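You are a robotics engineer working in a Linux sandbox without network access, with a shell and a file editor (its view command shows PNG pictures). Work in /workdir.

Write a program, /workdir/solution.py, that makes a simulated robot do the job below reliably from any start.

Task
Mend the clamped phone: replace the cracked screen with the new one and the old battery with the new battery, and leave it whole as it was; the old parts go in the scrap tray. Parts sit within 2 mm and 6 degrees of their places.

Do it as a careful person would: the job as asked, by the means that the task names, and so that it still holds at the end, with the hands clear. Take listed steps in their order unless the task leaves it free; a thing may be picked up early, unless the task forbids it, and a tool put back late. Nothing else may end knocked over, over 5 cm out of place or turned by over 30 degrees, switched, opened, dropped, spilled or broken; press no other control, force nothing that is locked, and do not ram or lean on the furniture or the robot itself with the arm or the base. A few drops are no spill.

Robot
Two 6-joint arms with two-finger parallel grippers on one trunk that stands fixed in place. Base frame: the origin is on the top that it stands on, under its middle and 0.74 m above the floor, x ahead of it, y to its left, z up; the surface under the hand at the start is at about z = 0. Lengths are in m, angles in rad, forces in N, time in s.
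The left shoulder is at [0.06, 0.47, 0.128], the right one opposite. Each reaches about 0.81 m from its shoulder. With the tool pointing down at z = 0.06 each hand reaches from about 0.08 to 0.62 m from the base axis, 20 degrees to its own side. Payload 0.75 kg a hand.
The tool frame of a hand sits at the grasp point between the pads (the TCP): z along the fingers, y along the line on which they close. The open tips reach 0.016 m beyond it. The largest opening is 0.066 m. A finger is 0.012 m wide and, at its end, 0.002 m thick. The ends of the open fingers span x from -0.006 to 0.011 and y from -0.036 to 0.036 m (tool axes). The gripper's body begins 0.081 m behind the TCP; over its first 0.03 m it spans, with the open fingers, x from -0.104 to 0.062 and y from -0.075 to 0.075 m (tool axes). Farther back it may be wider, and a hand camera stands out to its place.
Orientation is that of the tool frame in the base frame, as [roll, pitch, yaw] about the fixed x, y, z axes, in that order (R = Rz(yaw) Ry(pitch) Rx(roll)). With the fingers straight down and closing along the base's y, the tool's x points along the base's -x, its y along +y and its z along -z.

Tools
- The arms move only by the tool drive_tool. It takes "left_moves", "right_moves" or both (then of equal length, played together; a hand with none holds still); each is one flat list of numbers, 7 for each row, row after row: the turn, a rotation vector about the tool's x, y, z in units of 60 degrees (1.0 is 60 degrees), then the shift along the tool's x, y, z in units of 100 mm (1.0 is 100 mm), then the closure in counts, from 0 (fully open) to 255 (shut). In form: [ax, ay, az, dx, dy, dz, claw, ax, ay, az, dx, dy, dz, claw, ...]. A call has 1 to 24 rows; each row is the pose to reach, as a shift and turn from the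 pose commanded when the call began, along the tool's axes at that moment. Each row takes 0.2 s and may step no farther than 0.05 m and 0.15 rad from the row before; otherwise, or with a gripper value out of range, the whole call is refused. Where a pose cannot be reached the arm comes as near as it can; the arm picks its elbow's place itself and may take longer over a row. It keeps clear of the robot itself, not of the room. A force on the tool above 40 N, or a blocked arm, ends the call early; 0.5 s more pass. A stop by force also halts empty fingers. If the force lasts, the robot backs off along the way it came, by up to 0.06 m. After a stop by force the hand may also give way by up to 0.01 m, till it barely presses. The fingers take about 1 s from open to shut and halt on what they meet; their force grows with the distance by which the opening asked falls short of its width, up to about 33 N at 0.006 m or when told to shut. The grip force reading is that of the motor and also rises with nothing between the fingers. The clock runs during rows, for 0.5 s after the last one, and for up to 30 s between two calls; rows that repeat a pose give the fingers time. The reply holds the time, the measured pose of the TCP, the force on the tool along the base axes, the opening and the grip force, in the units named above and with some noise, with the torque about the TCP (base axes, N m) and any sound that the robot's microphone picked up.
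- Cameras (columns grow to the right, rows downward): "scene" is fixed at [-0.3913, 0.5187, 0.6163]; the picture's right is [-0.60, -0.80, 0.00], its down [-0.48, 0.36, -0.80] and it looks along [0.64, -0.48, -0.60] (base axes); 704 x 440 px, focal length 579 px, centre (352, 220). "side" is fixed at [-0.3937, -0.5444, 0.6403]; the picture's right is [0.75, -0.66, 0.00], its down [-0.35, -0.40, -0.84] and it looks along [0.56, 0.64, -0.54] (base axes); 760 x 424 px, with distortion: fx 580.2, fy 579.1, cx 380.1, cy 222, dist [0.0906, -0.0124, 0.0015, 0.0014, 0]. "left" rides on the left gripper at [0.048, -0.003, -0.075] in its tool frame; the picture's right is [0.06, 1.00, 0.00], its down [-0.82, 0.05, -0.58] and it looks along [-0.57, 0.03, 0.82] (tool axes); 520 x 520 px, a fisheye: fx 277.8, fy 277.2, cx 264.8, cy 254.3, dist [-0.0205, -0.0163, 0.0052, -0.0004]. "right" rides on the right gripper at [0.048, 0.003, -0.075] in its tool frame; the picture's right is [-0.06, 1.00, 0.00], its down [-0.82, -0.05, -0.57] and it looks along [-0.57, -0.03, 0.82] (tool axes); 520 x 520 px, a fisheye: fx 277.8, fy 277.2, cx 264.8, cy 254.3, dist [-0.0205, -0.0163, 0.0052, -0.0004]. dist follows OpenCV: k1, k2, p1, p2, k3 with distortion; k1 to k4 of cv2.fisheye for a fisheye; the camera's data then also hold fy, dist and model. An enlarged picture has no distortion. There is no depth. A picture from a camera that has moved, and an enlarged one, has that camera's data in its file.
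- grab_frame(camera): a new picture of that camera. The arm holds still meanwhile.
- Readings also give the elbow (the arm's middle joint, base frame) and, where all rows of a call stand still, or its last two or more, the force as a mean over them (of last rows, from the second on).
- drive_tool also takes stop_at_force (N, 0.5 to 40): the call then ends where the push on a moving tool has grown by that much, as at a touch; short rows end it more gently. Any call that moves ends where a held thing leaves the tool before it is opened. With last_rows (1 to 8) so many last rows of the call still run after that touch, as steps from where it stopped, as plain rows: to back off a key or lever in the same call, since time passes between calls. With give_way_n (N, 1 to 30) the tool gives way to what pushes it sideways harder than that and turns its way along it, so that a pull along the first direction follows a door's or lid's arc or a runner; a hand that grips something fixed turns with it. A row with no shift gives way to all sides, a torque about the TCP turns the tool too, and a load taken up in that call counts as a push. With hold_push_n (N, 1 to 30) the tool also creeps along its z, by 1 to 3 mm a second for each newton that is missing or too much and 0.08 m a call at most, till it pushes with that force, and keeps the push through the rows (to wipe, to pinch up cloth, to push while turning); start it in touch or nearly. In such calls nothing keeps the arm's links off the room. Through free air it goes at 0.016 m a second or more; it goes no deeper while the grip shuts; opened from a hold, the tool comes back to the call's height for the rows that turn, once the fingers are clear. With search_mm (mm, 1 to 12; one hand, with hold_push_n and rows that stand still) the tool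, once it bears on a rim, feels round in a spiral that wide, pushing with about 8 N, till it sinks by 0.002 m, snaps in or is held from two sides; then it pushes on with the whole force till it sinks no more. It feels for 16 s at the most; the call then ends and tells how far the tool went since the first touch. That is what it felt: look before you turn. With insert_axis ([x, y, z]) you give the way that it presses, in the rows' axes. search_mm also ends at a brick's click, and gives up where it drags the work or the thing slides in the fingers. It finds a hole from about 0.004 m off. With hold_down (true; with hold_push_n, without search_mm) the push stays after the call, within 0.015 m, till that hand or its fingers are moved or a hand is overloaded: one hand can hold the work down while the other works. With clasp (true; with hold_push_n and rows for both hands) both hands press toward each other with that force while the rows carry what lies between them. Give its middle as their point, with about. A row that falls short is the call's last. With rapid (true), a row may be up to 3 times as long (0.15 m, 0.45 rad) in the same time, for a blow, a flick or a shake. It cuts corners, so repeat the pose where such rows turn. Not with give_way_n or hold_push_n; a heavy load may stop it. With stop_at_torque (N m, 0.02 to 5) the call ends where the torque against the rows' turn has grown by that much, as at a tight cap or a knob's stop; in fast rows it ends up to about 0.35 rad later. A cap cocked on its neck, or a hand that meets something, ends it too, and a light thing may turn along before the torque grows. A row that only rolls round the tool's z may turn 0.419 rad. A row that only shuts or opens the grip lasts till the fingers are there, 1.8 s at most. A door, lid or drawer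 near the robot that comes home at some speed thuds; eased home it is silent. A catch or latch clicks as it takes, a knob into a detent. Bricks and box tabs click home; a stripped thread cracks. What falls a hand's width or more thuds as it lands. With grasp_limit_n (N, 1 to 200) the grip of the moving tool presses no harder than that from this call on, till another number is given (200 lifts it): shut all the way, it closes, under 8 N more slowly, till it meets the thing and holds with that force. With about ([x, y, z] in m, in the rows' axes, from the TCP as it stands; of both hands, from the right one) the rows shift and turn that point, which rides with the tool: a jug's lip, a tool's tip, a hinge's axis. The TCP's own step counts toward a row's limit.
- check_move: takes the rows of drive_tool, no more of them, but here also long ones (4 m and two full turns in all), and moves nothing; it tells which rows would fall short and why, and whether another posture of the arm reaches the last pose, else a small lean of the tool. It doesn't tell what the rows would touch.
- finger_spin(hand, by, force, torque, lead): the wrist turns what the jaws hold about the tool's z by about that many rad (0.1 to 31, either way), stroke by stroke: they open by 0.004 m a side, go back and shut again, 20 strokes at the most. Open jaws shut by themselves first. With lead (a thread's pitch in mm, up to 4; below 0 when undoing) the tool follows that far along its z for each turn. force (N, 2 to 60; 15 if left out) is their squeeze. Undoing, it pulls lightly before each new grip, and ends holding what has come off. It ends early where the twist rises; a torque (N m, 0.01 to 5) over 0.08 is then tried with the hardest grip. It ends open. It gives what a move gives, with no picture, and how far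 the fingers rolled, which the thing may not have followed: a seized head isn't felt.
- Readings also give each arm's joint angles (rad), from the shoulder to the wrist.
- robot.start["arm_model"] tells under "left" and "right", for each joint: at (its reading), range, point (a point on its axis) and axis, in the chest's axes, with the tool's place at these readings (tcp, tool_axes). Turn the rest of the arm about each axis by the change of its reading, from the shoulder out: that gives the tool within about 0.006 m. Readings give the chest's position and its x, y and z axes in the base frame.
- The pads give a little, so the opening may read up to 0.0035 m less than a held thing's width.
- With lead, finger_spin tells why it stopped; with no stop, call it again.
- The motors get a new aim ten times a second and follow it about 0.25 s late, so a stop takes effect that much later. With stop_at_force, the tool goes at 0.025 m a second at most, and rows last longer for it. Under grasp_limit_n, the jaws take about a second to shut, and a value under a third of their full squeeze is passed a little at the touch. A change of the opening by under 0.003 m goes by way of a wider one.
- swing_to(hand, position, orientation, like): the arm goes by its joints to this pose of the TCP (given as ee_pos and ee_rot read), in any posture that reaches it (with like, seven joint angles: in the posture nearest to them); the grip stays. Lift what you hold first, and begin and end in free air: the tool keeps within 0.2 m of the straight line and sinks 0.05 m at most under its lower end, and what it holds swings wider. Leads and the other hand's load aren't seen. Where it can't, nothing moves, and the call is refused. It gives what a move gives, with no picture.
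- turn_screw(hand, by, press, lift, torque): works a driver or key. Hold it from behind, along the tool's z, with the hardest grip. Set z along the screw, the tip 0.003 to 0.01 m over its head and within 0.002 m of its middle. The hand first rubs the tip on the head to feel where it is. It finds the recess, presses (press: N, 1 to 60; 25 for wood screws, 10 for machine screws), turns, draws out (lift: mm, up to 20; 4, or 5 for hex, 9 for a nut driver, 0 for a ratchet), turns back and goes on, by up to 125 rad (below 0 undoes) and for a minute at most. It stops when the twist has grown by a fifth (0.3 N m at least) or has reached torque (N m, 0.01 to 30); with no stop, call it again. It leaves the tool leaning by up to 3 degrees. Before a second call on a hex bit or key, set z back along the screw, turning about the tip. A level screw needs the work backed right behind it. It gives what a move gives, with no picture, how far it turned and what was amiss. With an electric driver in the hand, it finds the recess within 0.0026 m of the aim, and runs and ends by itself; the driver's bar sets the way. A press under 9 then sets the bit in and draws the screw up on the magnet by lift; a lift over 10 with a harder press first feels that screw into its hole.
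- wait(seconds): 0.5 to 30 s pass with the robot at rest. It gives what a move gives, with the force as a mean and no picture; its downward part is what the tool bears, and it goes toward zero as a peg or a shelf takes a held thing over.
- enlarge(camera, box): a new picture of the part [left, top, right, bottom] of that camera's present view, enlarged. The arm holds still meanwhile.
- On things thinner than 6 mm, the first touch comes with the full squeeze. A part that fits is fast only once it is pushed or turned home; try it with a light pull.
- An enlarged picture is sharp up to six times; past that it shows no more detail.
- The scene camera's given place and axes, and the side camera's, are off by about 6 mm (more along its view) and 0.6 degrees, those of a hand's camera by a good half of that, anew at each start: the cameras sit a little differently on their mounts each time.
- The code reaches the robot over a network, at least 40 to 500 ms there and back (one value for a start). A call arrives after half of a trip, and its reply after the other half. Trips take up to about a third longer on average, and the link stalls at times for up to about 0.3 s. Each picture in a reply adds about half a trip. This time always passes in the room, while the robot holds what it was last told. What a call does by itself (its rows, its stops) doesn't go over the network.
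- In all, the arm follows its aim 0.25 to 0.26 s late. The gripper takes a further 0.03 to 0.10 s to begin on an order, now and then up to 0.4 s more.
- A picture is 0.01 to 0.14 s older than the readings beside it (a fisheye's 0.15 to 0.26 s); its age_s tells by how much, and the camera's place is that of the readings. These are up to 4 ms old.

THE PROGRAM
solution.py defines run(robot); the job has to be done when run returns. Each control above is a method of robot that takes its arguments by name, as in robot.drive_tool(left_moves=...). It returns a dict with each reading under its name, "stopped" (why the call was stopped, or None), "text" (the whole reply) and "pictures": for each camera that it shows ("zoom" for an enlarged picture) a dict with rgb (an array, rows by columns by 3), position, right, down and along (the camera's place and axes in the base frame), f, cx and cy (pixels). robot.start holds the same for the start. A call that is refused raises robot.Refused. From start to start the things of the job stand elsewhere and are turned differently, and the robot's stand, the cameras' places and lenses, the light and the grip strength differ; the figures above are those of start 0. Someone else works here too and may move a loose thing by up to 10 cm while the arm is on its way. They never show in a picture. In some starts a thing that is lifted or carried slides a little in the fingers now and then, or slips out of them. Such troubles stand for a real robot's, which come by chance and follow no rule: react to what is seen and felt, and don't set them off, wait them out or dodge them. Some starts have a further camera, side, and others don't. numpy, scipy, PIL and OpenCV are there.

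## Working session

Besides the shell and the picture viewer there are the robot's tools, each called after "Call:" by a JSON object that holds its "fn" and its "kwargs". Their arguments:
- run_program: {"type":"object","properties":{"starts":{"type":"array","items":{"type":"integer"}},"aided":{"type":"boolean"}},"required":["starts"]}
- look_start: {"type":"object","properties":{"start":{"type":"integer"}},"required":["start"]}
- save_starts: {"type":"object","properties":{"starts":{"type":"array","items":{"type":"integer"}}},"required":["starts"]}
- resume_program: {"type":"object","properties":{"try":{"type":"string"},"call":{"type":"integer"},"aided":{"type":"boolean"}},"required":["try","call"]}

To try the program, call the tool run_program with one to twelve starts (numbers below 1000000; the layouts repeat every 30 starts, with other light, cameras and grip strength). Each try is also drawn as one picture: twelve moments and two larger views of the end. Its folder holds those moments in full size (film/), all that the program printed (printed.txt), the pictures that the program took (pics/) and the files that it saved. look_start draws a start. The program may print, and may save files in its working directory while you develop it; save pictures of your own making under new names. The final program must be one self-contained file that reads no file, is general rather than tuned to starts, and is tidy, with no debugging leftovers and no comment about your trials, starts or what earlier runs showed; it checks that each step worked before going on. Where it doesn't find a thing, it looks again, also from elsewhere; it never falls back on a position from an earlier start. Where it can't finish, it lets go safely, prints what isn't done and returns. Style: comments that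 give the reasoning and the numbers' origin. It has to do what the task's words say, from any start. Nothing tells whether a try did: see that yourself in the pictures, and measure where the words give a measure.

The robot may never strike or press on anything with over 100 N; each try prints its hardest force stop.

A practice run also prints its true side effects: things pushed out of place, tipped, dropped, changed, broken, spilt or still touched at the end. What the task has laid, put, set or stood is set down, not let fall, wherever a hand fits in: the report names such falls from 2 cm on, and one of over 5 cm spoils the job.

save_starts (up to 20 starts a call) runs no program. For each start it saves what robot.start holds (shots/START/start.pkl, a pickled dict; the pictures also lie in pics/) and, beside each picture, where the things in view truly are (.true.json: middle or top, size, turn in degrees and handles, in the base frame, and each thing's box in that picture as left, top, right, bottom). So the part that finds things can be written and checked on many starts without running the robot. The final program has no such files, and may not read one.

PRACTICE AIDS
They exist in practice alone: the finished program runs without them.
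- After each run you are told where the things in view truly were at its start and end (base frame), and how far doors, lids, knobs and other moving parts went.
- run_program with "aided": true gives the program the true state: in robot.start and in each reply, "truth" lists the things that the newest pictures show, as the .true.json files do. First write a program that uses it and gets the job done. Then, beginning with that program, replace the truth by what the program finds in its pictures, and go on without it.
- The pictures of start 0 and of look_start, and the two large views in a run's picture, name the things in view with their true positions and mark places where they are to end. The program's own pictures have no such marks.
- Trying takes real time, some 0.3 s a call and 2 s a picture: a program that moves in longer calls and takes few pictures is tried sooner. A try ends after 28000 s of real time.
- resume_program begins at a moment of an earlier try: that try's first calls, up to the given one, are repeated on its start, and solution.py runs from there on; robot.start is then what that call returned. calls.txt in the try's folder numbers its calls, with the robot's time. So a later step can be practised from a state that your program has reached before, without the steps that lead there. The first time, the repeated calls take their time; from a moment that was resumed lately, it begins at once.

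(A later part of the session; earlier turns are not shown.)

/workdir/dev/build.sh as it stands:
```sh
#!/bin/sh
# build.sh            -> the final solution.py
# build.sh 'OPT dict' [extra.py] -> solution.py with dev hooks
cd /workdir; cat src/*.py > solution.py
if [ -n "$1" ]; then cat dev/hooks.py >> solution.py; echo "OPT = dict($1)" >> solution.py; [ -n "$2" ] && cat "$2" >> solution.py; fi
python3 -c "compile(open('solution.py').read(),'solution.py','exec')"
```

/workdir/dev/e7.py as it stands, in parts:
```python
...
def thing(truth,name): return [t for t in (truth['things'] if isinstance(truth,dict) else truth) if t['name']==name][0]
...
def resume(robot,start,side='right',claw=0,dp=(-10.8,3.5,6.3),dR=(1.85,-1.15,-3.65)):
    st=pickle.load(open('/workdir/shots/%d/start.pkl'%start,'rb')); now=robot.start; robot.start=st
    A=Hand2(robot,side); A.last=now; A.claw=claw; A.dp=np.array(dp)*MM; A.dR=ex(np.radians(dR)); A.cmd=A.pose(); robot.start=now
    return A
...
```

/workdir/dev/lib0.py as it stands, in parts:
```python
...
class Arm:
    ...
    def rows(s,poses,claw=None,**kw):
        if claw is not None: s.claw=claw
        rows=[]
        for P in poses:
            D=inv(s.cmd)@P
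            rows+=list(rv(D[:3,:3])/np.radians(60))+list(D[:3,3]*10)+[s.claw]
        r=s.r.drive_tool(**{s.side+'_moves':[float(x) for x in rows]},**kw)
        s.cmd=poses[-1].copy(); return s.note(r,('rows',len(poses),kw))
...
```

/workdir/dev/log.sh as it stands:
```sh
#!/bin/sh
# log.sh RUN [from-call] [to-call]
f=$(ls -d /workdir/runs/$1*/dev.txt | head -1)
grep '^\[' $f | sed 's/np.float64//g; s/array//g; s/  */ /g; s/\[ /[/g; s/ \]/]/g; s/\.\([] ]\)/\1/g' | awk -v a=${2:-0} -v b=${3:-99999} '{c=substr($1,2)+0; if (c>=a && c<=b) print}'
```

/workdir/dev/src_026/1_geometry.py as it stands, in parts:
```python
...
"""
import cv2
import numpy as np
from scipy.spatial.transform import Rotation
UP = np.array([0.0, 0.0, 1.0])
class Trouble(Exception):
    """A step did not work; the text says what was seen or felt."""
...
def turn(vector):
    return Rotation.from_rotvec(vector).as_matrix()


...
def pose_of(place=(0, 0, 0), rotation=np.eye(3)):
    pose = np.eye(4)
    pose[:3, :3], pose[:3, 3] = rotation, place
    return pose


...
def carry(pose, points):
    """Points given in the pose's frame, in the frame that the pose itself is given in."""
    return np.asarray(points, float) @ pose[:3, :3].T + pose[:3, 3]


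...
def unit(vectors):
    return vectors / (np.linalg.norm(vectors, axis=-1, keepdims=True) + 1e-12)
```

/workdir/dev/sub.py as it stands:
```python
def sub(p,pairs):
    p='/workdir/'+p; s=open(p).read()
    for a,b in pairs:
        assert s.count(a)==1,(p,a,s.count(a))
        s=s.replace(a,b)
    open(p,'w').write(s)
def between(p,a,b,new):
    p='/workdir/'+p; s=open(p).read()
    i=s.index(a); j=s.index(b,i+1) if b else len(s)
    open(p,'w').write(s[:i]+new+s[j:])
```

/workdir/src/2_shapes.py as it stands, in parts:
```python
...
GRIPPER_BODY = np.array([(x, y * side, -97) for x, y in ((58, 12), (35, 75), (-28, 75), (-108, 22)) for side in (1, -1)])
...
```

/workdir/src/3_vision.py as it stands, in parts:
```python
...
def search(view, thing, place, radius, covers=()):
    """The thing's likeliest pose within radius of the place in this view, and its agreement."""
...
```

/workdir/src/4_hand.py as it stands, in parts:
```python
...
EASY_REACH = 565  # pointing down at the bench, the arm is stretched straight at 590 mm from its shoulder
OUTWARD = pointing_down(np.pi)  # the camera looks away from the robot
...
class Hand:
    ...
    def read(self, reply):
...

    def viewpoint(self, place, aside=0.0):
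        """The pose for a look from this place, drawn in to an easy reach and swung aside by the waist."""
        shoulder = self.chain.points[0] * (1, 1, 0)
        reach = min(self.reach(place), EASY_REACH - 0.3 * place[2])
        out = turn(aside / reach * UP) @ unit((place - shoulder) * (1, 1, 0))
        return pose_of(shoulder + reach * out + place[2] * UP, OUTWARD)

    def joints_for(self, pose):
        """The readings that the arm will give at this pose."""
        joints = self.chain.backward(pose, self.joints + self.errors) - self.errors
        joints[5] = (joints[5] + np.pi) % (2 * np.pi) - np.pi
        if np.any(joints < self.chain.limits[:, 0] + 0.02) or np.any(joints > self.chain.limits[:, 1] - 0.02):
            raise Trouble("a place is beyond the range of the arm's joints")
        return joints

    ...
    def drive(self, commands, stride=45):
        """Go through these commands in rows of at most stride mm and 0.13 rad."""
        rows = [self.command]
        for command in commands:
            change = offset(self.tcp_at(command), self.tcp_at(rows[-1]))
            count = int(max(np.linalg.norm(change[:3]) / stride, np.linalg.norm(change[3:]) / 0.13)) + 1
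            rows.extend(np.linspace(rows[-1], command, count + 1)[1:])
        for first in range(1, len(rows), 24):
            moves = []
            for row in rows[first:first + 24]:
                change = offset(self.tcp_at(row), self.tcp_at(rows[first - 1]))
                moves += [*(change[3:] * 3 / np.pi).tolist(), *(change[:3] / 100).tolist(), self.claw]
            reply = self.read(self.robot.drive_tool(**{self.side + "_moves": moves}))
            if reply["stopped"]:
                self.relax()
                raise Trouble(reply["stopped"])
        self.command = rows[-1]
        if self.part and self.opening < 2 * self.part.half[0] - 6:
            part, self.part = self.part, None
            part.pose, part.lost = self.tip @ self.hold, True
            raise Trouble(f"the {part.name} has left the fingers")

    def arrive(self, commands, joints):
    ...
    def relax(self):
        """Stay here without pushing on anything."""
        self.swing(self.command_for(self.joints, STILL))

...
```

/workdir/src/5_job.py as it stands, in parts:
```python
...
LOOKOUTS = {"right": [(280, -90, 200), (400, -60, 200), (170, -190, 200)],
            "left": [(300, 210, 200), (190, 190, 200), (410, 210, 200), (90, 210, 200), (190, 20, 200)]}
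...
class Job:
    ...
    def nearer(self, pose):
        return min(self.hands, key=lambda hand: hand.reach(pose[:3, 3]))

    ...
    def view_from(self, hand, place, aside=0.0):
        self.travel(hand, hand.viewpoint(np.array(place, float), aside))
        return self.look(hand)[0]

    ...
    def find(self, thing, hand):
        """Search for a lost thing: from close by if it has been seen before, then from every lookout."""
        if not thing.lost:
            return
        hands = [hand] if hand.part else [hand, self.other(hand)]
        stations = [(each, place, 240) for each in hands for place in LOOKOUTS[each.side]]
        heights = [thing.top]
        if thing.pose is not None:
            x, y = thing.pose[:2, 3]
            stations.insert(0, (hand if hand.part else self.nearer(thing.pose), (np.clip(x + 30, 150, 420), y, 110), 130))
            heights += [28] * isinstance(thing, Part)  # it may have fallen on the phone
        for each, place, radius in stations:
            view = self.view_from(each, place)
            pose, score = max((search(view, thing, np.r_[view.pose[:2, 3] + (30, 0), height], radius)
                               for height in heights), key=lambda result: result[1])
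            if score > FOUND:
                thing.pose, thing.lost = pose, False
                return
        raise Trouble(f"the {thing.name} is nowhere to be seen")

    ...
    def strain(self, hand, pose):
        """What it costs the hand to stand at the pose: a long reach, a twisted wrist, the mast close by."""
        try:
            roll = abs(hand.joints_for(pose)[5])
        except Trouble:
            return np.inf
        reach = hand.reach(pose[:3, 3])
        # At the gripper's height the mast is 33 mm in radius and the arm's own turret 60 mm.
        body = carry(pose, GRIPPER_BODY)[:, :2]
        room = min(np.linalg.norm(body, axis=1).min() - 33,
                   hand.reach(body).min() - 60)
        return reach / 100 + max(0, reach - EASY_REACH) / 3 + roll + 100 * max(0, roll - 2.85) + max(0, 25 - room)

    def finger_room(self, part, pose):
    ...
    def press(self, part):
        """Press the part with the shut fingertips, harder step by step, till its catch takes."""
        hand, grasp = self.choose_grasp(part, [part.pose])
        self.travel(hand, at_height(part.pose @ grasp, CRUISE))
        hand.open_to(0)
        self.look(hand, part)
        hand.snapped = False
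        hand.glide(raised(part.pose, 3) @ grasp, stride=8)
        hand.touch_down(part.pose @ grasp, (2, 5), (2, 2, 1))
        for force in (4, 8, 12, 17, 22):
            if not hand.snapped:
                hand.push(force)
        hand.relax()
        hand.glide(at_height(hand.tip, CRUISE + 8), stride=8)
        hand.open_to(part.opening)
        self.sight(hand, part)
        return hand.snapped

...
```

```bash
cd /workdir; dev/log.sh 027 | grep -v 'glide\|errors' | cut -c1-170
```

```text
[268 0.0] grasp bracket left along -0 way 1
[270 389.6] open left 0 -> 0.1 25.1
[272 389.6] follow clamp 0.99 moved [0.06 0.09 -0.21] [0.2 0 0.1] 
[274 393.7] touch left 1 [-1.29 -0.31 -0.86] [-0.1 -0.3 0]
[275 395.4] HEARD snap
[275 395.4] push 4 tip [-0.77 34.38 26.82] [127 [0.3, 0.0, 7.3] 0.1
[278 400.0] open left 35.6 -> 36.0 0.1
[280 400.0] follow clamp 0.99 moved [0.03 -0.04 0.02] [-0.1 0.1 -0] 
[280 400.0] follow bracket 1.00 moved [0.03 0.04 0] [1.1 -0.2 -0.2] in clamp [0.12 35.04 26.75] [0.7 -0.3 -0.3]
[280 400.0] off_seat 0.26
[280 400.0] ==== STEP 8 put back the coil plate
[280 400.0] off_seat 100.77
[280 400.0] grasp coil plate right along -0 way -1
[287 422.0] open right 48.6 -> 48.6 0.1
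[289 422.0] follow coil plate 0.92 moved [0.18 -0.5 -0.32] [0 0 0.1] in clamp [-96.21 -29.4 3.61] [-0.1 -0.2 -0.1]
[289 422.0] grasp coil plate right along -0 way -1
[292 425.2] follow coil plate 0.82 moved [0.02 -0.05 -0.21] [-0.2 0 -0] in clamp [-96.19 -29.44 3.4] [-0.4 -0.1 -0.1]
[296 432.8] settle right 4 [-1.03 0.1 -0.61] [-0.1 -0.3 0.2]
[298 432.8] follow coil plate 0.94 moved [-0.07 0.11 0.2] [0.1 0.1 -0.1] in clamp [-96.26 -29.33 3.6] [-0.3 -0.1 -0.1]
[299 435.1] touch right 1 [1 0 0.08] [-0 0.2 0.1]
[301 435.1] follow coil plate 0.92 moved [0.22 0.01 0.03] [-0.2 0.1 0.1] in clamp [-96.04 -29.32 3.64] [-0.5 0.1 -0.1]
[302 437.1] open right 0 -> 41.8 32.5
[305 441.8] follow coil plate 0.99 moved [0.08 0.89 -0.41] [0.6 -0.2 -0.1] in clamp [-96.52 -28.68 47.33] [0.1 -0.1 -0.1]
[305 441.8] hold [0.09 1.23 3.6] [0.4 0 0.1]
[308 444.6] follow clamp 0.89 moved [-0.19 1.21 -0.13] [0.2 -0.1 -0] 
[308 444.6] follow coil plate 0.90 moved [-0.01 0.06 0.04] [-0 -0.2 0] in clamp [-40.31 -11.56 44.95] [-0.2 -0.2 -0.2]
[308 444.6] hold [0.08 1.28 3.64] [0.4 -0.2 0.1]
[311 447.3] follow clamp 0.93 moved [0.25 -1.07 0.15] [-0.1 0.1 0.1] 
[311 447.3] follow coil plate 0.93 moved [-0 0.03 0.01] [-0.1 0.1 0.1] in clamp [0.09 -11.69 44.4] [-0.4 0.2 -0.1]
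[311 447.3] hold [0.08 1.32 3.65] [0.3 -0.1 0.2]
[312 449.8] settle right 1 [0.38 0.47 -0.35] [-0.1 -0 0.2]
[314 449.8] follow clamp 0.95 moved [-0.2 -0.02 -0.02] [-0 -0 -0.1] 
[314 449.8] follow coil plate 0.86 moved [-0.01 -0.03 -0.01] [-0.2 -0.1 -0] in clamp [-0.22 -11.41 32.25] [-0.1 0 -0.2]
[314 449.8] hold [0.07 1.29 3.64] [0.2 -0.2 0.1]
[317 455.8] settle right 3 [0.33 0.1 0.67] [-0.1 -0.1 0.1]
[319 455.8] follow clamp 0.90 moved [0.3 0.25 -0.04] [0 0.1 -0] 
[319 455.8] follow coil plate 0.92 moved [0.02 -0.15 0.18] [0.2 -0 -0.1] in clamp [-0.43 -11.71 28.46] [0.2 -0.1 -0.1]
[319 455.8] hold [0.09 1.13 3.82] [0.4 -0.2 0.1]
[323 463.3] settle right 4 [-0.03 0.37 0.66] [-0 -0 0.1]
[325 463.3] follow clamp 0.90 moved [-0.25 -0.11 0.02] [-0 -0.1 0] 
[325 463.3] follow coil plate 0.88 moved [-0 0.11 -0.09] [-0.1 -0 0] in clamp [-0.09 -10.76 28.13] [-0.1 0.1 -0.1]
[325 463.3] hold [0.09 1.24 3.73] [0.2 -0.2 0.1]
[327 467.7] HEARD snap
[327 467.7] push 3 tip [0.15 -12.88 23.62] [[-0.1, -1.0, 8.7] 41.8
[329 469.8] open right 48.6 -> 48.7 0.1
[332 472.2] follow clamp 0.90 moved [-0.18 -0.23 0.37] [-0.3 0 0.1] 
[332 472.2] follow coil plate 0.89 moved [-0.13 0.7 -0.61] [0.3 0 0.1] in clamp [0.12 -10.92 26.73] [0.3 -0 -0.1]
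[332 472.2] off_seat 0.33
[332 472.2] off_seat 0.33
[332 472.2] ==== STEP 9 put on the new screen
[337 485.8] search new screen 0.53 (([252.7, -11 , 16.7]), (0.9), (6.5)) [0.051, 0.234, 0.006]
[339 489.9] search new screen 0.47 (([259.1, 5.2, 1]), (-3.0), (11.6)) [0.051, 0.234, 0.006]
[341 494.9] search new screen 0.43 (([618.3, 168.7, 6]), (85.2), (1.6)) [0.051, 0.234, 0.006]
[343 500.3] search new screen 0.94 (([54 , 239.3, 6.9]), (81.2), (3.0)) [0.051, 0.234, 0.006]
[343 500.3] off_seat 346.00
[343 500.3] grasp new screen left along 0 way 1
[345 506.1] open left 65.6 -> 65.2 0.0
[347 506.1] follow new screen 1.00 moved [-0.41 -0.52 0.57] [0.4 1 0.1] in clamp [-190.81 224.8 7.52] [-1.6 -2 81.2]
[347 506.1] grasp new screen left along 0 way 1
[349 509.6] follow new screen 0.97 moved [-0.03 -0.07 0.07] [0 -0.1 -0.1] in clamp [-190.76 224.77 7.59] [-1.5 -2 81.2]
[351 513.3] settle left 2 [0.38 0.59 -0.55] [-0 0.1 0.1]
[352 513.3] follow new screen 0.97 moved [-0.12 0.09 0.03] [-0 0.2 0] in clamp [-190.86 224.66 7.61] [-1.6 -1.9 81.2]
[355 518.5] touch left 3 [0.08 -0.8 -1.08] [0.3 0 -0]
[356 518.5] follow new screen 0.97 moved [0.04 0.12 0.25] [-0 -0.2 -0] in clamp [-190.98 224.72 7.86] [-1.5 -2.1 81.2]
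[358 522.2] touch left 2 [-0.58 -0.25 -0.2] [0.1 -0.1 0.1]
[359 522.2] follow new screen 0.97 moved [0.02 -0.21 -0.15] [-0 0 0] in clamp [-190.77 224.71 7.72] [-1.6 -2.1 81.2]
[360 524.3] open left 0 -> 58.2 32.9
[361 527.9] STOPPED stopped in row 15 (left hand): the held thing left the tool; the commanded pose is now the measured one
[362 528.7] !!!! TROUBLE stopped in row 15 (left hand): the held thing left the tool; the commanded pose is now the measured one
[364 531.0] open right 66.0 -> 65.5 0.0
[368 535.4] open right 66.0 -> 65.5 0.0
[370 538.1] open left 66.0 -> 66.1 0.0
[370 538.1] ==== STEP 9 put on the new screen
[372 540.8] search new screen 0.20 (([127.8, 257.8, 5.5]), (179.4), (0.6)) [0.051, 0.23, 0.006]
[372 540.8] search new screen 0.20 (([129 , 249.9, 22.4]), (-0.2), (1.1)) [0.051, 0.23, 0.006]
[374 545.8] search new screen 0.20 (([252.6, 37.9, 20.3]), (179.9), (1.4)) [0.051, 0.23, 0.006]
[374 545.8] search new screen 0.53 (([239.9, 89.6, 36.7]), (179.6), (4.9)) [0.051, 0.23, 0.006]
[376 550.1] search new screen 0.43 (([231.1, 85.3, 21.2]), (179.9), (2.1)) [0.051, 0.23, 0.006]
[376 550.1] search new screen 0.47 (([225.9, -19 , 47.1]), (-1.5), (4.7)) [0.051, 0.23, 0.006]
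[378 556.0] search new screen 0.45 (([620.3, 167.9, 4.4]), (85.0), (2.3)) [0.051, 0.23, 0.006]
[378 556.0] search new screen 0.40 (([604.2, 168.5, 24.1]), (85.1), (5.0)) [0.051, 0.23, 0.006]
[380 562.0] search new screen 0.94 (([53.7, 235.8, 6.9]), (83.9), (3.0)) [0.051, 0.23, 0.006]
[380 562.0] search new screen 0.94 (([53.7, 235.8, 7.1]), (83.8), (3.2)) [0.051, 0.23, 0.006]
[380 562.0] off_seat 346.26
[380 562.0] grasp new screen left along 0 way 1
[382 568.3] open left 65.6 -> 66.1 0.0
[384 568.3] follow new screen 0.99 moved [-0.77 -0.35 0.24] [0.4 1.1 0.1] in clamp [-191.25 220.97 7.18] [-1.7 -1.9 83.9]
[384 568.3] grasp new screen left along 0 way 1
[386 571.2] follow new screen 0.97 moved [0.18 0.03 0.11] [0.1 -0 -0.1] in clamp [-191.27 221.15 7.29] [-1.6 -1.9 83.9]
[387 573.1] settle left 1 [0.42 0.06 -0.26] [-0 0 -0.1]
[388 573.1] follow new screen 0.97 moved [-0.07 -0.02 0.33] [0 -0.1 0] in clamp [-191.28 221.08 7.62] [-1.5 -2 83.9]
[391 578.4] touch left 3 [0.56 -0.75 -0.5] [0.2 0.1 0.2]
[392 578.4] follow new screen 0.98 moved [-0.17 0.03 0.24] [-0 -0.1 0] in clamp [-191.33 220.91 7.86] [-1.5 -2.1 83.9]
[393 580.6] open left 0 -> 58.6 32.6
[395 584.8] follow new screen 1.00 moved [-0.63 -0.21 0.03] [-0.2 -0 0.4] in clamp [-190.98 220.46 48.28] [-1.7 -2.3 84.4]
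[395 584.8] hold [0.05 -0.52 3.98] [-0.3 -0.2 0.3]
[399 596.9] follow clamp 1.00 moved [0.55 -0.05 0.27] [0 -0.1 -0] 
[399 596.9] follow new screen 0.98 moved [0.01 0.01 -0] [-0 -0 -0] in clamp [-41.29 1.13 44.36] [0.2 0.1 0.1]
[399 596.9] hold [0.06 -0.51 3.98] [-0.3 -0.3 0.2]
[401 599.2] follow clamp 1.00 moved [-0.06 -0.61 -0.09] [0 -0 0.1] 
[401 599.2] follow new screen 0.99 moved [-0.01 -0.04 -2.86] [0 0.2 -0.1] in clamp [3.92 1.01 41.58] [-0 0.2 0.2]
[401 599.2] hold [0.06 -0.56 1.12] [-0.3 -0.1 0.1]
[402 601.2] settle left 1 [0.08 0.52 2.19] [0.1 0.2 -0]
[403 601.2] follow clamp 0.00 moved [-0.13 0.17 0.06] [0 -0 0.1] 
[403 601.2] follow new screen 0.97 moved [0.14 -0.01 0.04] [0 -0 0.1] in clamp [0.66 0.08 35.55] [0.2 0.1 0.1]
[403 601.2] hold [0.2 -0.57 1.16] [-0.2 -0.1 0.2]
[406 606.5] settle left 3 [0.02 -0.03 -0.54] [-0 -0.1 -0.1]
[407 606.5] follow clamp 0.00 moved [-0.15 0.15 0.05] [0 -0 0.1] 
[407 606.5] follow new screen 0.99 moved [0 0 -0] [-0 0 0] in clamp [-0.02 0.02 35.24] [-0.1 0 0.1]
[407 606.5] hold [0.2 -0.57 1.16] [-0.2 -0.1 0.2]
[409 610.4] push 3 tip [-0.11 1.22 29.1] [-12 [0.5, 0.6, 2.6] 58.4
[411 612.5] open left 65.6 -> 65.9 0.1
[414 614.5] follow clamp 1.00 moved [-0.31 0.32 0.26] [-0 0 -0.1] 
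[414 614.5] follow new screen 0.95 moved [0.33 -0.45 0.32] [0 0.3 -0] in clamp [0.41 0.2 30.58] [-0.1 0.2 0.1]
[414 614.5] off_seat 1.66
[414 614.5] grasp new screen left along 0 way 1
[416 619.1] open left 0 -> 0.1 26.1
[418 619.1] follow clamp 1.00 moved [-0.05 0.32 -0.09] [-0 -0 -0] 
[420 623.2] touch left 1 [0.78 -0.78 -0.31] [0.1 0.2 -0]
[421 625.0] HEARD snap
[421 625.0] push 4 tip [-0.55 1.04 29.49] [-12 [0.7, -4.4, 8.5] 0.1
[424 629.8] open left 65.6 -> 64.9 0.1
[426 629.8] follow clamp 1.00 moved [-0.12 -0.05 -0.07] [0 0.1 0.1] 
[426 629.8] follow new screen 0.99 moved [-0.24 -0.24 -1.22] [0 0.1 0] in clamp [0.17 -0.04 29.36] [-0 0.3 0.1]
[426 629.8] off_seat 0.45
[429 640.6] END cpu 26
```

View /workdir/runs/027_start0/film.png

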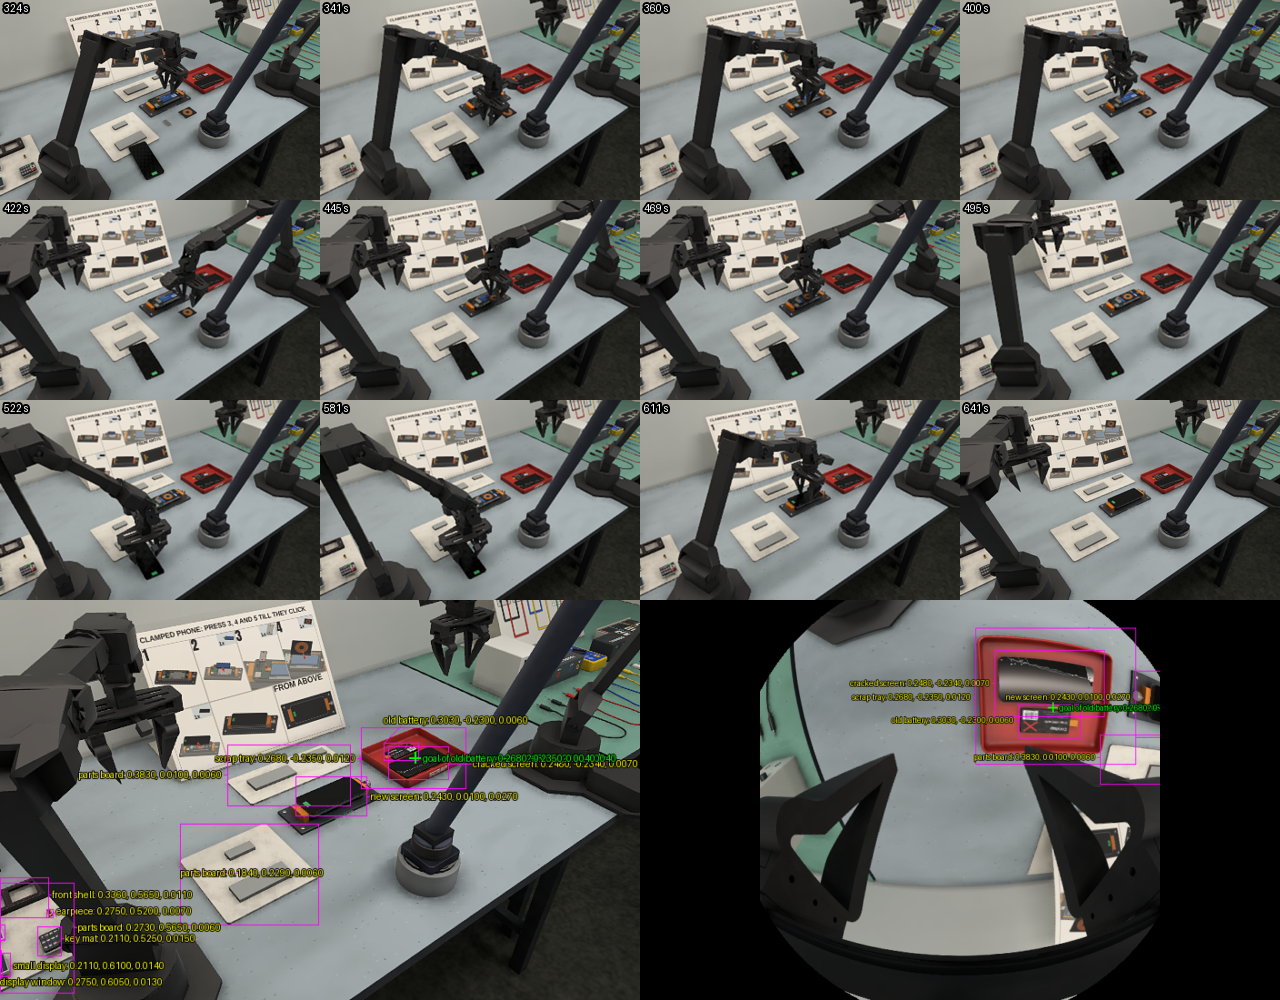

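```bash
cd /workdir && python3 - <<'E'
exec(open('dev/sub.py').read())
between('src/4_hand.py','    def viewpoint(self','    def joints_for(self','''    def room(self, pose):
        """How far the gripper at this pose stays from the robot's mast (33 mm in radius) and the arm's turret (60)."""
        body = carry(pose, GRIPPER_BODY)[:, :2]
        return min(np.linalg.norm(body, axis=1).min() - 33, self.reach(body).min() - 60)

    def viewpoint(self, place, aside=0.0):
        """The pose for a look from this place: within easy reach, clear of the robot, swung aside by the waist."""
        shoulder = self.chain.points[0] * (1, 1, 0)
        reach = np.clip(self.reach(place), EASY_REACH - 0.3 * place[2], None) * 0 + min(self.reach(place), EASY_REACH - 0.3 * place[2])
        out = turn(aside / reach * UP) @ unit((place - shoulder) * (1, 1, 0))
        poses = [pose_of(shoulder + reach * out + (ahead, 0, place[2]), OUTWARD) for ahead in range(200, -1, -10)]
        return list(takewhile(lambda pose: self.room(pose) > 40, poses))[-1]

''')
sub('src/4_hand.py',[
("np.clip(self.reach(place), EASY_REACH - 0.3 * place[2], None) * 0 + ",""),
("""            if reply["stopped"]:
                self.relax()
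                raise Trouble(reply["stopped"])
        self.command = rows[-1]
        if self.part and self.opening < 2 * self.part.half[0] - 6:
            part, self.part = self.part, None
            part.pose, part.lost = self.tip @ self.hold, True
            raise Trouble(f"the {part.name} has left the fingers")
""","""            self.command = rows[first:first + 24][-1]
            if reply["stopped"]:
                self.relax()  # meanwhile the fingers close if they are empty
            if self.part and self.opening < 2 * self.part.half[0] - 6:
                part, self.part = self.part, None
                part.pose, part.lost = self.tip @ self.hold, True
                raise Trouble(f"the {part.name} has left the fingers")
            if reply["stopped"]:
                raise Trouble(reply["stopped"])
"""),
])
sub('src/1_geometry.py',[("import cv2\n","from itertools import takewhile\n\nimport cv2\n")])
sub('src/5_job.py',[
("(np.clip(x + 30, 150, 420), y, 110), 130))","(min(x + 30, 420), y, 110), 130))"),
("""        # At the gripper's height the mast is 33 mm in radius and the arm's own turret 60 mm.
        body = carry(pose, GRIPPER_BODY)[:, :2]
        room = min(np.linalg.norm(body, axis=1).min() - 33,
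                   hand.reach(body).min() - 60)
        return reach / 100 + max(0, reach - EASY_REACH) / 3 + roll + 100 * max(0, roll - 2.85) + max(0, 25 - room)
""","""        return (reach / 100 + max(0, reach - EASY_REACH) / 3 + roll + 100 * max(0, roll - 2.85)
                + max(0, 25 - hand.room(pose)))
"""),
("for force in (4, 8, 12, 17, 22):","for force in (4, 8, 12, 16):"),
])
E
python3 dev/calls.py 027 360 366 left; dev/build.sh 'draw=1,draw_below=0.8'
```

```text
360 drive_tool t 524.3 [ 58.  237.6  21.7] [178.9   1.9 170.2] F [-0.1, 1.8, 0.1] T [-0.08, 0.03, -0.02] open 0.0582 32.9  
361 drive_tool t 527.9 [ 57.5 236.6  60.7] [179.2   1.8 170.4] F [-0.4, 0.3, 2.4] T [0.07, 0.04, -0.03] open 0.0002 0.1  stopped in row 15 (left hand): the held thing left the tool; the commanded pose is now the measured one
362 swing_to t 528.7 [ 57.8 236.3  60.7] [179.3   1.9 170.4] F [-0.4, 0.3, -0.8] T [-0.07, 0.01, -0.04] open 0.0002 23.3  
363 swing_to t 529.6 [ 57.8 236.3  60.7] [179.3   1.9 170.4] F [0.7, 0.7, -0.2] T [-0.09, 0.04, 0.0] open 0.0002 23.2  
364 drive_tool t 531.0 [ 57.8 236.2  60.8] [179.3   1.9 170.4] F [0.5, 1.5, 0.1] T [-0.03, 0.02, -0.04] open 0.0002 23.3  
365 swing_to t 531.9 [ 57.8 236.2  60.8] [179.3   1.9 170.4] F [-0.1, 1.0, -1.4] T [-0.08, 0.0, -0.06] open 0.0002 23.0  
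366 drive_tool t 533.5 [ 57.6 237.9  60.2] [178.9   1.9 170.5] F [0.6, 2.2, -0.2] T [-0.06, 0.05, -0.05] open 0.0002 23.4  
```

```bash
cd /workdir && python3 - <<'E'
exec(open('dev/sub.py').read())
sub('src/5_job.py',[
("""        stations = [(each, place, 240) for each in hands for place in LOOKOUTS[each.side]]
""","""        stations = [(each, place, None, 240) for each in hands for place in LOOKOUTS[each.side]]
"""),
("""            x, y = thing.pose[:2, 3]
            stations.insert(0, (hand if hand.part else self.nearer(thing.pose), (min(x + 30, 420), y, 110), 130))
""","""            last = thing.pose[:2, 3]
            place = np.clip(last[0] + 30, 60, 420), last[1], 110
            stations.insert(0, (hand if hand.part else self.nearer(thing.pose), place, last, 130))
"""),
("""        for each, place, radius in stations:
            view = self.view_from(each, place)
            pose, score = max((search(view, thing, np.r_[view.pose[:2, 3] + (30, 0), height], radius)
                               for height in heights), key=lambda result: result[1])
""","""        for each, place, middle, radius in stations:
            view = self.view_from(each, place)
            middle = view.pose[:2, 3] + (30, 0) if middle is None else middle
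            pose, score = max((search(view, thing, np.r_[middle, z], radius) for z in heights), key=lambda r: r[1])
"""),
])
E
dev/build.sh 'draw=1,draw_below=0.8'
```

```text
(no output)
```

Call:
{"fn": "run_program", "kwargs": {"starts": [1,2,3,4,5,6], "aided": true}}

```text
start 1: the program ran to its end; ended at 605 s after 355 calls; force stops 0; side effects: none; picture: runs/028_start1/film.png
truly, at the start (base frame, m): new battery middle [0.304, 0.269, 0.014], turned -92.0 degrees; new screen middle [0.416, 0.3, 0.003], turned 94.0 degrees; cracked screen middle [0.243, 0.01, 0.027], turned -90.0 degrees; scrap top [0.268, -0.235, 0.004], turned -90.0 degrees; parts board middle [0.383, 0.01, 0.006], turned -90.0 degrees; leaflet middle [0.566, 0.015, 0.133], turned -91.0 degrees; scrap tray middle [0.268, -0.235, 0.012], turned -90.0 degrees; parts board middle [0.262, 0.271, 0.006], turned -92.0 degrees; earpiece middle [0.275, 0.52, 0.007], turned -90.0 degrees; key mat middle [0.211, 0.525, 0.015], turned -90.0 degrees
truly, at the end (base frame, m): new battery middle [0.243, 0.005, 0.023], turned -90.0 degrees; new screen middle [0.243, 0.01, 0.027], turned -90.0 degrees; cracked screen middle [0.247, -0.23, 0.007], turned -90.0 degrees; old battery middle [0.303, -0.225, 0.006], turned -90.0 degrees; scrap top [0.268, -0.235, 0.004], turned -90.0 degrees; parts board middle [0.262, 0.271, 0.006], turned -92.0 degrees; scrap tray middle [0.268, -0.235, 0.012], turned -90.0 degrees; key mat middle [0.211, 0.525, 0.015], turned -90.0 degrees; front shell middle [0.336, 0.565, 0.011], turned -90.0 degrees; parts board middle [0.273, 0.565, 0.006], turned -90.0 degrees; display window middle [0.275, 0.605, 0.013], turned -90.0 degrees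; small display middle [0.211, 0.61, 0.014], turned -90.0 degrees; parts board middle [0.383, 0.01, 0.006], turned -90.0 degrees; leaflet middle [0.566, 0.015, 0.133], turned -91.0 degrees
Trying again: the new screen is not where it was.
The phone is mended.
355 END cpu 41

start 2: the program ran to its end; ended at 509 s after 367 calls; force stops 0; side effects: none; picture: runs/028_start2/film.png
truly, at the start (base frame, m): new battery middle [0.281, 0.222, 0.014], turned -89.0 degrees; new screen middle [0.102, 0.219, 0.006], turned -156.0 degrees; cracked screen middle [0.193, -0.04, 0.027], turned -90.0 degrees; scrap top [0.218, -0.285, 0.004], turned -90.0 degrees; leaflet middle [0.5, 0.005, 0.133], turned -90.0 degrees; parts board middle [0.239, 0.223, 0.006], turned -89.0 degrees; parts board middle [0.333, -0.04, 0.006], turned -90.0 degrees; scrap tray middle [0.218, -0.285, 0.012], turned -90.0 degrees; earpiece middle [0.225, 0.47, 0.007], turned -90.0 degrees; key mat middle [0.161, 0.475, 0.015], turned -90.0 degrees
truly, at the end (base frame, m): new battery middle [0.193, -0.044, 0.023], turned -90.0 degrees; new screen middle [0.193, -0.04, 0.027], turned -90.0 degrees; cracked screen middle [0.198, -0.284, 0.007], turned -90.0 degrees; old battery middle [0.255, -0.276, 0.006], turned -90.0 degrees; scrap top [0.218, -0.285, 0.004], turned -90.0 degrees; scrap tray middle [0.218, -0.285, 0.012], turned -90.0 degrees; parts board middle [0.239, 0.223, 0.006], turned -89.0 degrees; front shell middle [0.286, 0.515, 0.011], turned -90.0 degrees; key mat middle [0.161, 0.475, 0.015], turned -90.0 degrees; parts board middle [0.223, 0.515, 0.006], turned -90.0 degrees; display window middle [0.225, 0.555, 0.013], turned -90.0 degrees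; small display middle [0.161, 0.56, 0.014], turned -90.0 degrees; parts board middle [0.333, -0.04, 0.006], turned -90.0 degrees; leaflet middle [0.5, 0.005, 0.133], turned -90.0 degrees; leaflet middle [0.467, 0.72, 0.133], turned -90.0 degrees
The phone is mended.
367 END cpu 44

start 3: the program ran to its end; ended at 474 s after 335 calls; force stops 0; side effects: none; picture: runs/028_start3/film.png
truly, at the start (base frame, m): new battery middle [0.35, 0.26, 0.014], turned -117.0 degrees; new screen middle [0.172, 0.058, 0.003], turned 156.0 degrees; cracked screen middle [0.293, 0.01, 0.027], turned -90.0 degrees; scrap top [0.318, -0.235, 0.004], turned -90.0 degrees; scrap tray middle [0.318, -0.235, 0.012], turned -90.0 degrees; parts board middle [0.314, 0.28, 0.006], turned -117.0 degrees; parts board middle [0.433, 0.01, 0.006], turned -90.0 degrees; leaflet middle [0.62, 0.007, 0.133], turned -92.0 degrees; earpiece middle [0.325, 0.52, 0.007], turned -90.0 degrees; key mat middle [0.261, 0.525, 0.015], turned -90.0 degrees
truly, at the end (base frame, m): new battery middle [0.293, 0.006, 0.023], turned -90.0 degrees; new screen middle [0.293, 0.01, 0.027], turned -90.0 degrees; cracked screen middle [0.299, -0.235, 0.007], turned -90.0 degrees; old battery middle [0.357, -0.228, 0.006], turned -90.0 degrees; scrap top [0.318, -0.235, 0.004], turned -90.0 degrees; parts board middle [0.314, 0.28, 0.006], turned -117.0 degrees; scrap tray middle [0.318, -0.235, 0.012], turned -90.0 degrees; key mat middle [0.261, 0.525, 0.015], turned -90.0 degrees; parts board middle [0.323, 0.565, 0.006], turned -90.0 degrees; front shell middle [0.386, 0.565, 0.011], turned -90.0 degrees; display window middle [0.325, 0.605, 0.013], turned -90.0 degrees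; small display middle [0.261, 0.61, 0.014], turned -90.0 degrees; parts board middle [0.433, 0.01, 0.006], turned -90.0 degrees
The phone is mended.
335 END cpu 41

start 4: the program ran to its end; ended at 541 s after 345 calls; force stops 0; side effects: none; picture: runs/028_start4/film.png
truly, at the start (base frame, m): new battery middle [0.347, 0.314, 0.014], turned -101.0 degrees; new screen middle [0.202, 0.262, 0.006], turned 168.0 degrees; cracked screen middle [0.293, 0.06, 0.027], turned -90.0 degrees; scrap top [0.318, -0.185, 0.004], turned -90.0 degrees; scrap tray middle [0.318, -0.185, 0.012], turned -90.0 degrees; parts board middle [0.433, 0.06, 0.006], turned -90.0 degrees; parts board middle [0.307, 0.323, 0.006], turned -101.0 degrees; leaflet middle [0.608, 0.116, 0.133], turned -91.0 degrees
truly, at the end (base frame, m): new battery middle [0.293, 0.056, 0.023], turned -90.0 degrees; new screen middle [0.293, 0.06, 0.027], turned -90.0 degrees; cracked screen middle [0.3, -0.187, 0.007], turned -90.0 degrees; old battery middle [0.354, -0.182, 0.006], turned -90.0 degrees; scrap top [0.318, -0.185, 0.004], turned -90.0 degrees; parts board middle [0.307, 0.323, 0.006], turned -101.0 degrees; scrap tray middle [0.318, -0.185, 0.012], turned -90.0 degrees; key mat middle [0.261, 0.575, 0.015], turned -90.0 degrees; parts board middle [0.323, 0.615, 0.006], turned -90.0 degrees; front shell middle [0.386, 0.615, 0.011], turned -90.0 degrees; parts board middle [0.433, 0.06, 0.006], turned -90.0 degrees; leaflet middle [0.608, 0.116, 0.133], turned -91.0 degrees
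The phone is mended.
345 END cpu 46

start 5: the program ran to its end; ended at 565 s after 427 calls; force stops 0; side effects: none; picture: runs/028_start5/film.png
truly, at the start (base frame, m): new battery middle [0.258, 0.192, 0.014], turned -90.0 degrees; new screen middle [0.101, 0.057, 0.005], turned -99.0 degrees; cracked screen middle [0.293, -0.04, 0.027], turned -90.0 degrees; scrap top [0.318, -0.285, 0.004], turned -90.0 degrees; scrap tray middle [0.318, -0.285, 0.012], turned -90.0 degrees; parts board middle [0.217, 0.194, 0.006], turned -90.0 degrees; parts board middle [0.433, -0.04, 0.006], turned -90.0 degrees; leaflet middle [0.625, -0.04, 0.133], turned -87.0 degrees; earpiece middle [0.325, 0.47, 0.007], turned -90.0 degrees; key mat middle [0.261, 0.475, 0.015], turned -90.0 degrees; front shell middle [0.386, 0.515, 0.011], turned -90.0 degrees; parts board middle [0.323, 0.515, 0.006], turned -90.0 degrees
truly, at the end (base frame, m): new battery middle [0.293, -0.044, 0.023], turned -90.0 degrees; new screen middle [0.293, -0.04, 0.027], turned -90.0 degrees; cracked screen middle [0.297, -0.285, 0.007], turned -90.0 degrees; old battery middle [0.352, -0.279, 0.006], turned -90.0 degrees; scrap top [0.318, -0.285, 0.004], turned -90.0 degrees; scrap tray middle [0.318, -0.285, 0.012], turned -90.0 degrees; key mat middle [0.261, 0.475, 0.015], turned -90.0 degrees; parts board middle [0.217, 0.194, 0.006], turned -90.0 degrees; parts board middle [0.323, 0.515, 0.006], turned -90.0 degrees; front shell middle [0.386, 0.515, 0.011], turned -90.0 degrees; parts board middle [0.433, -0.04, 0.006], turned -90.0 degrees; back shell middle [0.293, 0.72, 0.018], turned -90.0 degrees
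37 STOPPED stopped in row 10 (right hand): the held thing left the tool; the commanded pose is now the measured one
Trying again: the cracked screen has left the fingers.
Trying again: the new battery sits 1.7 mm off its place.
The phone is mended.
427 END cpu 56

start 6: the program ran to its end; ended at 495 s after 330 calls; force stops 0; side effects: none; picture: runs/028_start6/film.png
truly, at the start (base frame, m): new battery middle [0.225, 0.257, 0.014], turned -113.0 degrees; new screen middle [0.068, 0.24, 0.006], turned -31.0 degrees; cracked screen middle [0.243, 0.06, 0.027], turned -90.0 degrees; scrap top [0.268, -0.185, 0.004], turned -90.0 degrees; parts board middle [0.383, 0.06, 0.006], turned -90.0 degrees; scrap tray middle [0.268, -0.185, 0.012], turned -90.0 degrees; leaflet middle [0.555, 0.031, 0.133], turned -91.0 degrees; parts board middle [0.186, 0.275, 0.006], turned -113.0 degrees; earpiece middle [0.275, 0.57, 0.007], turned -90.0 degrees; key mat middle [0.211, 0.575, 0.015], turned -90.0 degrees; front shell middle [0.336, 0.615, 0.011], turned -90.0 degrees; parts board middle [0.273, 0.615, 0.006], turned -90.0 degrees; display window middle [0.275, 0.655, 0.013], turned -90.0 degrees
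truly, at the end (base frame, m): new battery middle [0.243, 0.056, 0.023], turned -90.0 degrees; new screen middle [0.243, 0.06, 0.027], turned -90.0 degrees; cracked screen middle [0.247, -0.183, 0.007], turned -90.0 degrees; old battery middle [0.304, -0.177, 0.006], turned -90.0 degrees; scrap top [0.268, -0.185, 0.004], turned -90.0 degrees; parts board middle [0.186, 0.275, 0.006], turned -113.0 degrees; scrap tray middle [0.268, -0.185, 0.012], turned -90.0 degrees; key mat middle [0.211, 0.575, 0.015], turned -90.0 degrees; front shell middle [0.336, 0.615, 0.011], turned -90.0 degrees; parts board middle [0.273, 0.615, 0.006], turned -90.0 degrees; parts board middle [0.383, 0.06, 0.006], turned -90.0 degrees; display window middle [0.275, 0.655, 0.013], turned -90.0 degrees; small display middle [0.211, 0.66, 0.014], turned -90.0 degrees; leaflet middle [0.555, 0.031, 0.133], turned -91.0 degrees
The phone is mended.
330 END cpu 45
```

```bash
cd /workdir && cp -r src dev/src_028 && cat > dev/brief.sh <<'E'
#!/bin/sh
# brief.sh RUN : per start, the sounds, troubles, holds, seats
for d in /workdir/runs/$1*; do echo "== $(basename $d)"; grep -h 'HEARD\|TROUBLE\|off_seat\|STEP\|CRASH' $d/dev.txt | sed 's/^\[ *\([0-9]*\) *[0-9.]*\] */\1:/; s/==== STEP \([0-9]\).*/\n S\1/; s/HEARD //; s/off_seat /o/; s/!!!! TROUBLE/!!/' | tr '\n' ' ' | sed 's/[0-9]*:  S/ | S/g'; echo; done
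E
chmod +x dev/brief.sh; dev/brief.sh 028; for s in 1 2 3 4 5 6; do echo "-- $s low scores"; dev/log.sh 028_start$s | grep 'follow' | awk '{for(i=1;i<=NF;i++) if ($i=="moved" && $(i-1)<0.75) print}' | cut -c1-130; done
```

```text
== 028_start1
 | S0  | S1 32:pop  | S2  | S3 72:pop  | S4 106:pop  | S5  | S6 159:o271.25 205:o1.01 205:o1.01  | S7 205:o110.08 247:snap 253:o0.38 253:o0.38  | S8 253:o110.03 289:snap 295:o0.20 295:o0.20  | S9 300:o481.65 306:!! the new screen is not where it was  | S9 314:o576.19 347:snap 352:o0.52 352:o0.52 
== 028_start2
 | S0  | S1 34:pop  | S2  | S3 75:pop  | S4 111:pop  | S5  | S6 161:o279.73 232:o0.90 232:o0.90  | S7 232:o209.22 270:snap 276:o0.31 276:o0.31  | S8 276:o110.96 309:snap 314:o0.58 314:o0.58  | S9 321:o350.14 358:snap 364:o0.85 364:o0.85 
== 028_start3
 | S0  | S1 36:pop  | S2  | S3 74:pop  | S4 107:pop  | S5  | S6 158:o267.26 201:o0.70 201:o0.70  | S7 201:o137.32 238:snap 244:o0.20 244:o0.20  | S8 244:o171.88 282:snap 287:o0.21 287:o0.21  | S9 291:o254.65 327:snap 332:o0.52 332:o0.52 
== 028_start4
 | S0  | S1 34:pop  | S2  | S3 76:pop  | S4 109:pop  | S5  | S6 161:o263.29 207:o1.00 207:o1.00  | S7 207:o126.67 245:snap 250:o0.27 250:o0.27  | S8 250:o118.24 288:snap 294:o0.32 294:o0.32  | S9 298:o332.97 338:snap 342:o0.34 342:o0.34 
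== 028_start5
 | S0  | S1 35:pop 38:!! the cracked screen has left the fingers  | S1  | S2  | S3 99:pop  | S4 132:pop  | S5  | S6 180:o240.36 222:o1.68 222:o1.68 222:o1.68 222:!! the new battery sits 1.7 mm off its place  | S6 226:o1.68 278:o0.61 278:o0.61  | S7 278:o99.10 318:o0.73 324:snap 329:o0.67  | S8 329:o108.91 366:snap 372:o0.33 372:o0.33  | S9 379:o229.98 418:snap 424:o0.37 424:o0.37 
== 028_start6
 | S0  | S1 34:pop  | S2  | S3 70:pop  | S4 105:pop  | S5  | S6 156:o214.24 202:o1.01 202:o1.01  | S7 202:o110.64 241:snap 246:o0.20 246:o0.20  | S8 246:o126.26 277:snap 282:o0.51 282:o0.51  | S9 292:o300.82 322:snap 327:o0.24 327:o0.24 
-- 1 low scores
[33 62.7] follow clamp 0.00 moved [-0.07 0.2 -0.08] [0 -0 -0] 
[74 139.8] follow coil plate 0.74 moved [-0.02 -0.14 0.42] [-0.3 -0.1 -0.2] in clamp [-0.27 -12.36 48.36] [-0.3 -0.2 -0.1]
[306 506.7] follow new screen 0.04 moved [5.05 -1.01 -2.36] [0.4 -0 0.7] in clamp [167.6 290.66 6.2] [-0.7 -0.4 -175.7]
[340 576.0] follow clamp 0.00 moved [0.02 -0.01 -0.04] [-0 -0 -0] 
[345 583.9] follow clamp 0.00 moved [0.07 0 -0.07] [-0 -0 -0] 
-- 2 low scores
[190 269.3] follow clamp 0.45 moved [0.48 0.03 -0.2] [-0.1 0.2 -0] 
[225 313.8] follow new battery 0.74 moved [-0.01 0.16 0.11] [0.3 0.1 -0.3] in clamp [-0.19 -10.93 28.14] [0.2 0.2 -0.2]
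[314 418.8] follow coil plate 0.70 moved [-0.09 0.02 0.34] [-0.3 0.4 -0] in clamp [-0.22 -11.22 27.22] [-0.1 0.3 0.1]
[352 484.6] follow clamp 0.00 moved [-0.05 -0 0.03] [0 0 0] 
[357 491.1] follow clamp 0.00 moved [0.01 0 -0.02] [-0 -0 -0] 
-- 3 low scores
[76 121.8] follow coil plate 0.71 moved [0.18 -0.95 0.46] [0.4 -0.3 -0.4] in clamp [-0.22 -10.84 48.8] [0.7 -0.2 -0.2]
[171 262.0] follow new battery 0.70 moved [-0.24 0.32 -0.06] [0 -0 -0] in clamp [50.38 244.29 13.89] [-0.2 -0.2 -26.9]
[267 365.0] follow coil plate 0.72 moved [-0.09 -0.05 -0.05] [-0.1 -0.1 0.1] in clamp [2.54 -9.4 45.15] [-0.2 0 0.5]
[321 450.6] follow clamp 0.00 moved [0.15 -0.12 -0.07] [-0 -0 -0.1] 
[325 455.6] follow clamp 0.00 moved [0.15 0 -0.02] [-0 -0 -0.1] 
-- 4 low scores
[78 129.4] follow coil plate 0.65 moved [0.12 0.11 0.5] [0.7 -0.2 -0.5] in clamp [-0.35 -10.17 48.74] [1 -0.1 -0.4]
[149 243.1] follow old battery 0.56 moved [0.43 0.23 -2.34] [-2.3 -0.4 -0.2] in clamp [77.11 -240.43 43.78] [-2.2 -0.6 -0.2]
[214 342.3] follow bracket 0.69 moved [0.07 -0.04 0.35] [0 0 0.3] in clamp [-95.98 -44.36 3.57] [2.1 -0.6 0.4]
[278 422.2] follow coil plate 0.67 moved [0.07 -0.36 -0.37] [-0.3 0.1 0.1] in clamp [1.8 -9.44 45.38] [-0.2 0.3 0.3]
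[322 501.4] follow clamp 0.00 moved [-0.14 -0 -0.04] [-0 0 0.1] 
[324 503.6] follow clamp 0.00 moved [-0.26 0 -0.09] [-0 0 0.1] 
[335 521.5] follow clamp 0.00 moved [-0.15 -0 -0.05] [-0 -0 0.1] 
-- 5 low scores
[36 59.5] follow clamp 0.00 moved [-0.03 -0 0.05] [0 0 0] 
[59 96.0] follow cracked screen 0.73 moved [-0.09 -0.72 -0.01] [-0.1 -0 -0.1] in clamp [-4.94 89.79 24.97] [-4.3 13.6 178.5]
[145 216.9] follow bracket 0.74 moved [-0.28 -0.52 -0.97] [-0.5 -0.1 0.1] in clamp [-95.14 20 3.51] [-0.4 -0.2 0]
[208 297.6] follow clamp 0.56 moved [0.3 -0.5 -0.19] [-0.4 -0 -0.2] 
[285 392.0] follow bracket 0.71 moved [-0.09 0.52 0.3] [-0.3 0.3 -0.3] in clamp [-95.36 20.47 3.54] [-1.8 0.5 -0.1]
[294 400.8] follow clamp 0.00 moved [-0.03 0 -0.03] [0 -0 -0] 
[308 415.4] follow clamp 0.62 moved [0.46 0.23 0.35] [-0 0.1 0.2] 
[353 462.7] follow clamp 0.74 moved [0.12 -0.06 0.07] [0.2 -0 -0.1] 
[404 530.8] follow clamp 0.71 moved [-0.28 -0.13 0.44] [0.2 -0.1 0.1] 
-- 6 low scores
[72 119.8] follow coil plate 0.59 moved [-0.01 0.09 0.24] [0.4 -0.1 -0.1] in clamp [-0.25 -11.05 47.4] [0.5 -0.1 -0.1]
[213 327.8] follow clamp 0.60 moved [0.04 -0.03 0.03] [-0 0 0] 
[217 331.9] follow clamp 0.00 moved [-0.09 -0 -0.06] [-0 -0 0] 
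[222 337.8] follow clamp 0.00 moved [-0.01 0.21 0.01] [-0 0 -0] 
[269 391.9] follow coil plate 0.73 moved [-0 -0.02 0.08] [0.1 -0 -0] in clamp [1.96 -8.95 45.48] [0.5 -0 -0]
[316 471.6] follow clamp 0.00 moved [0 0 0] [0 0 0] 
[318 473.8] follow clamp 0.00 moved [0 0 0] [0 0 0] 
[320 475.9] follow clamp 0.00 moved [-0 -0 -0] [-0 0 0] 
```

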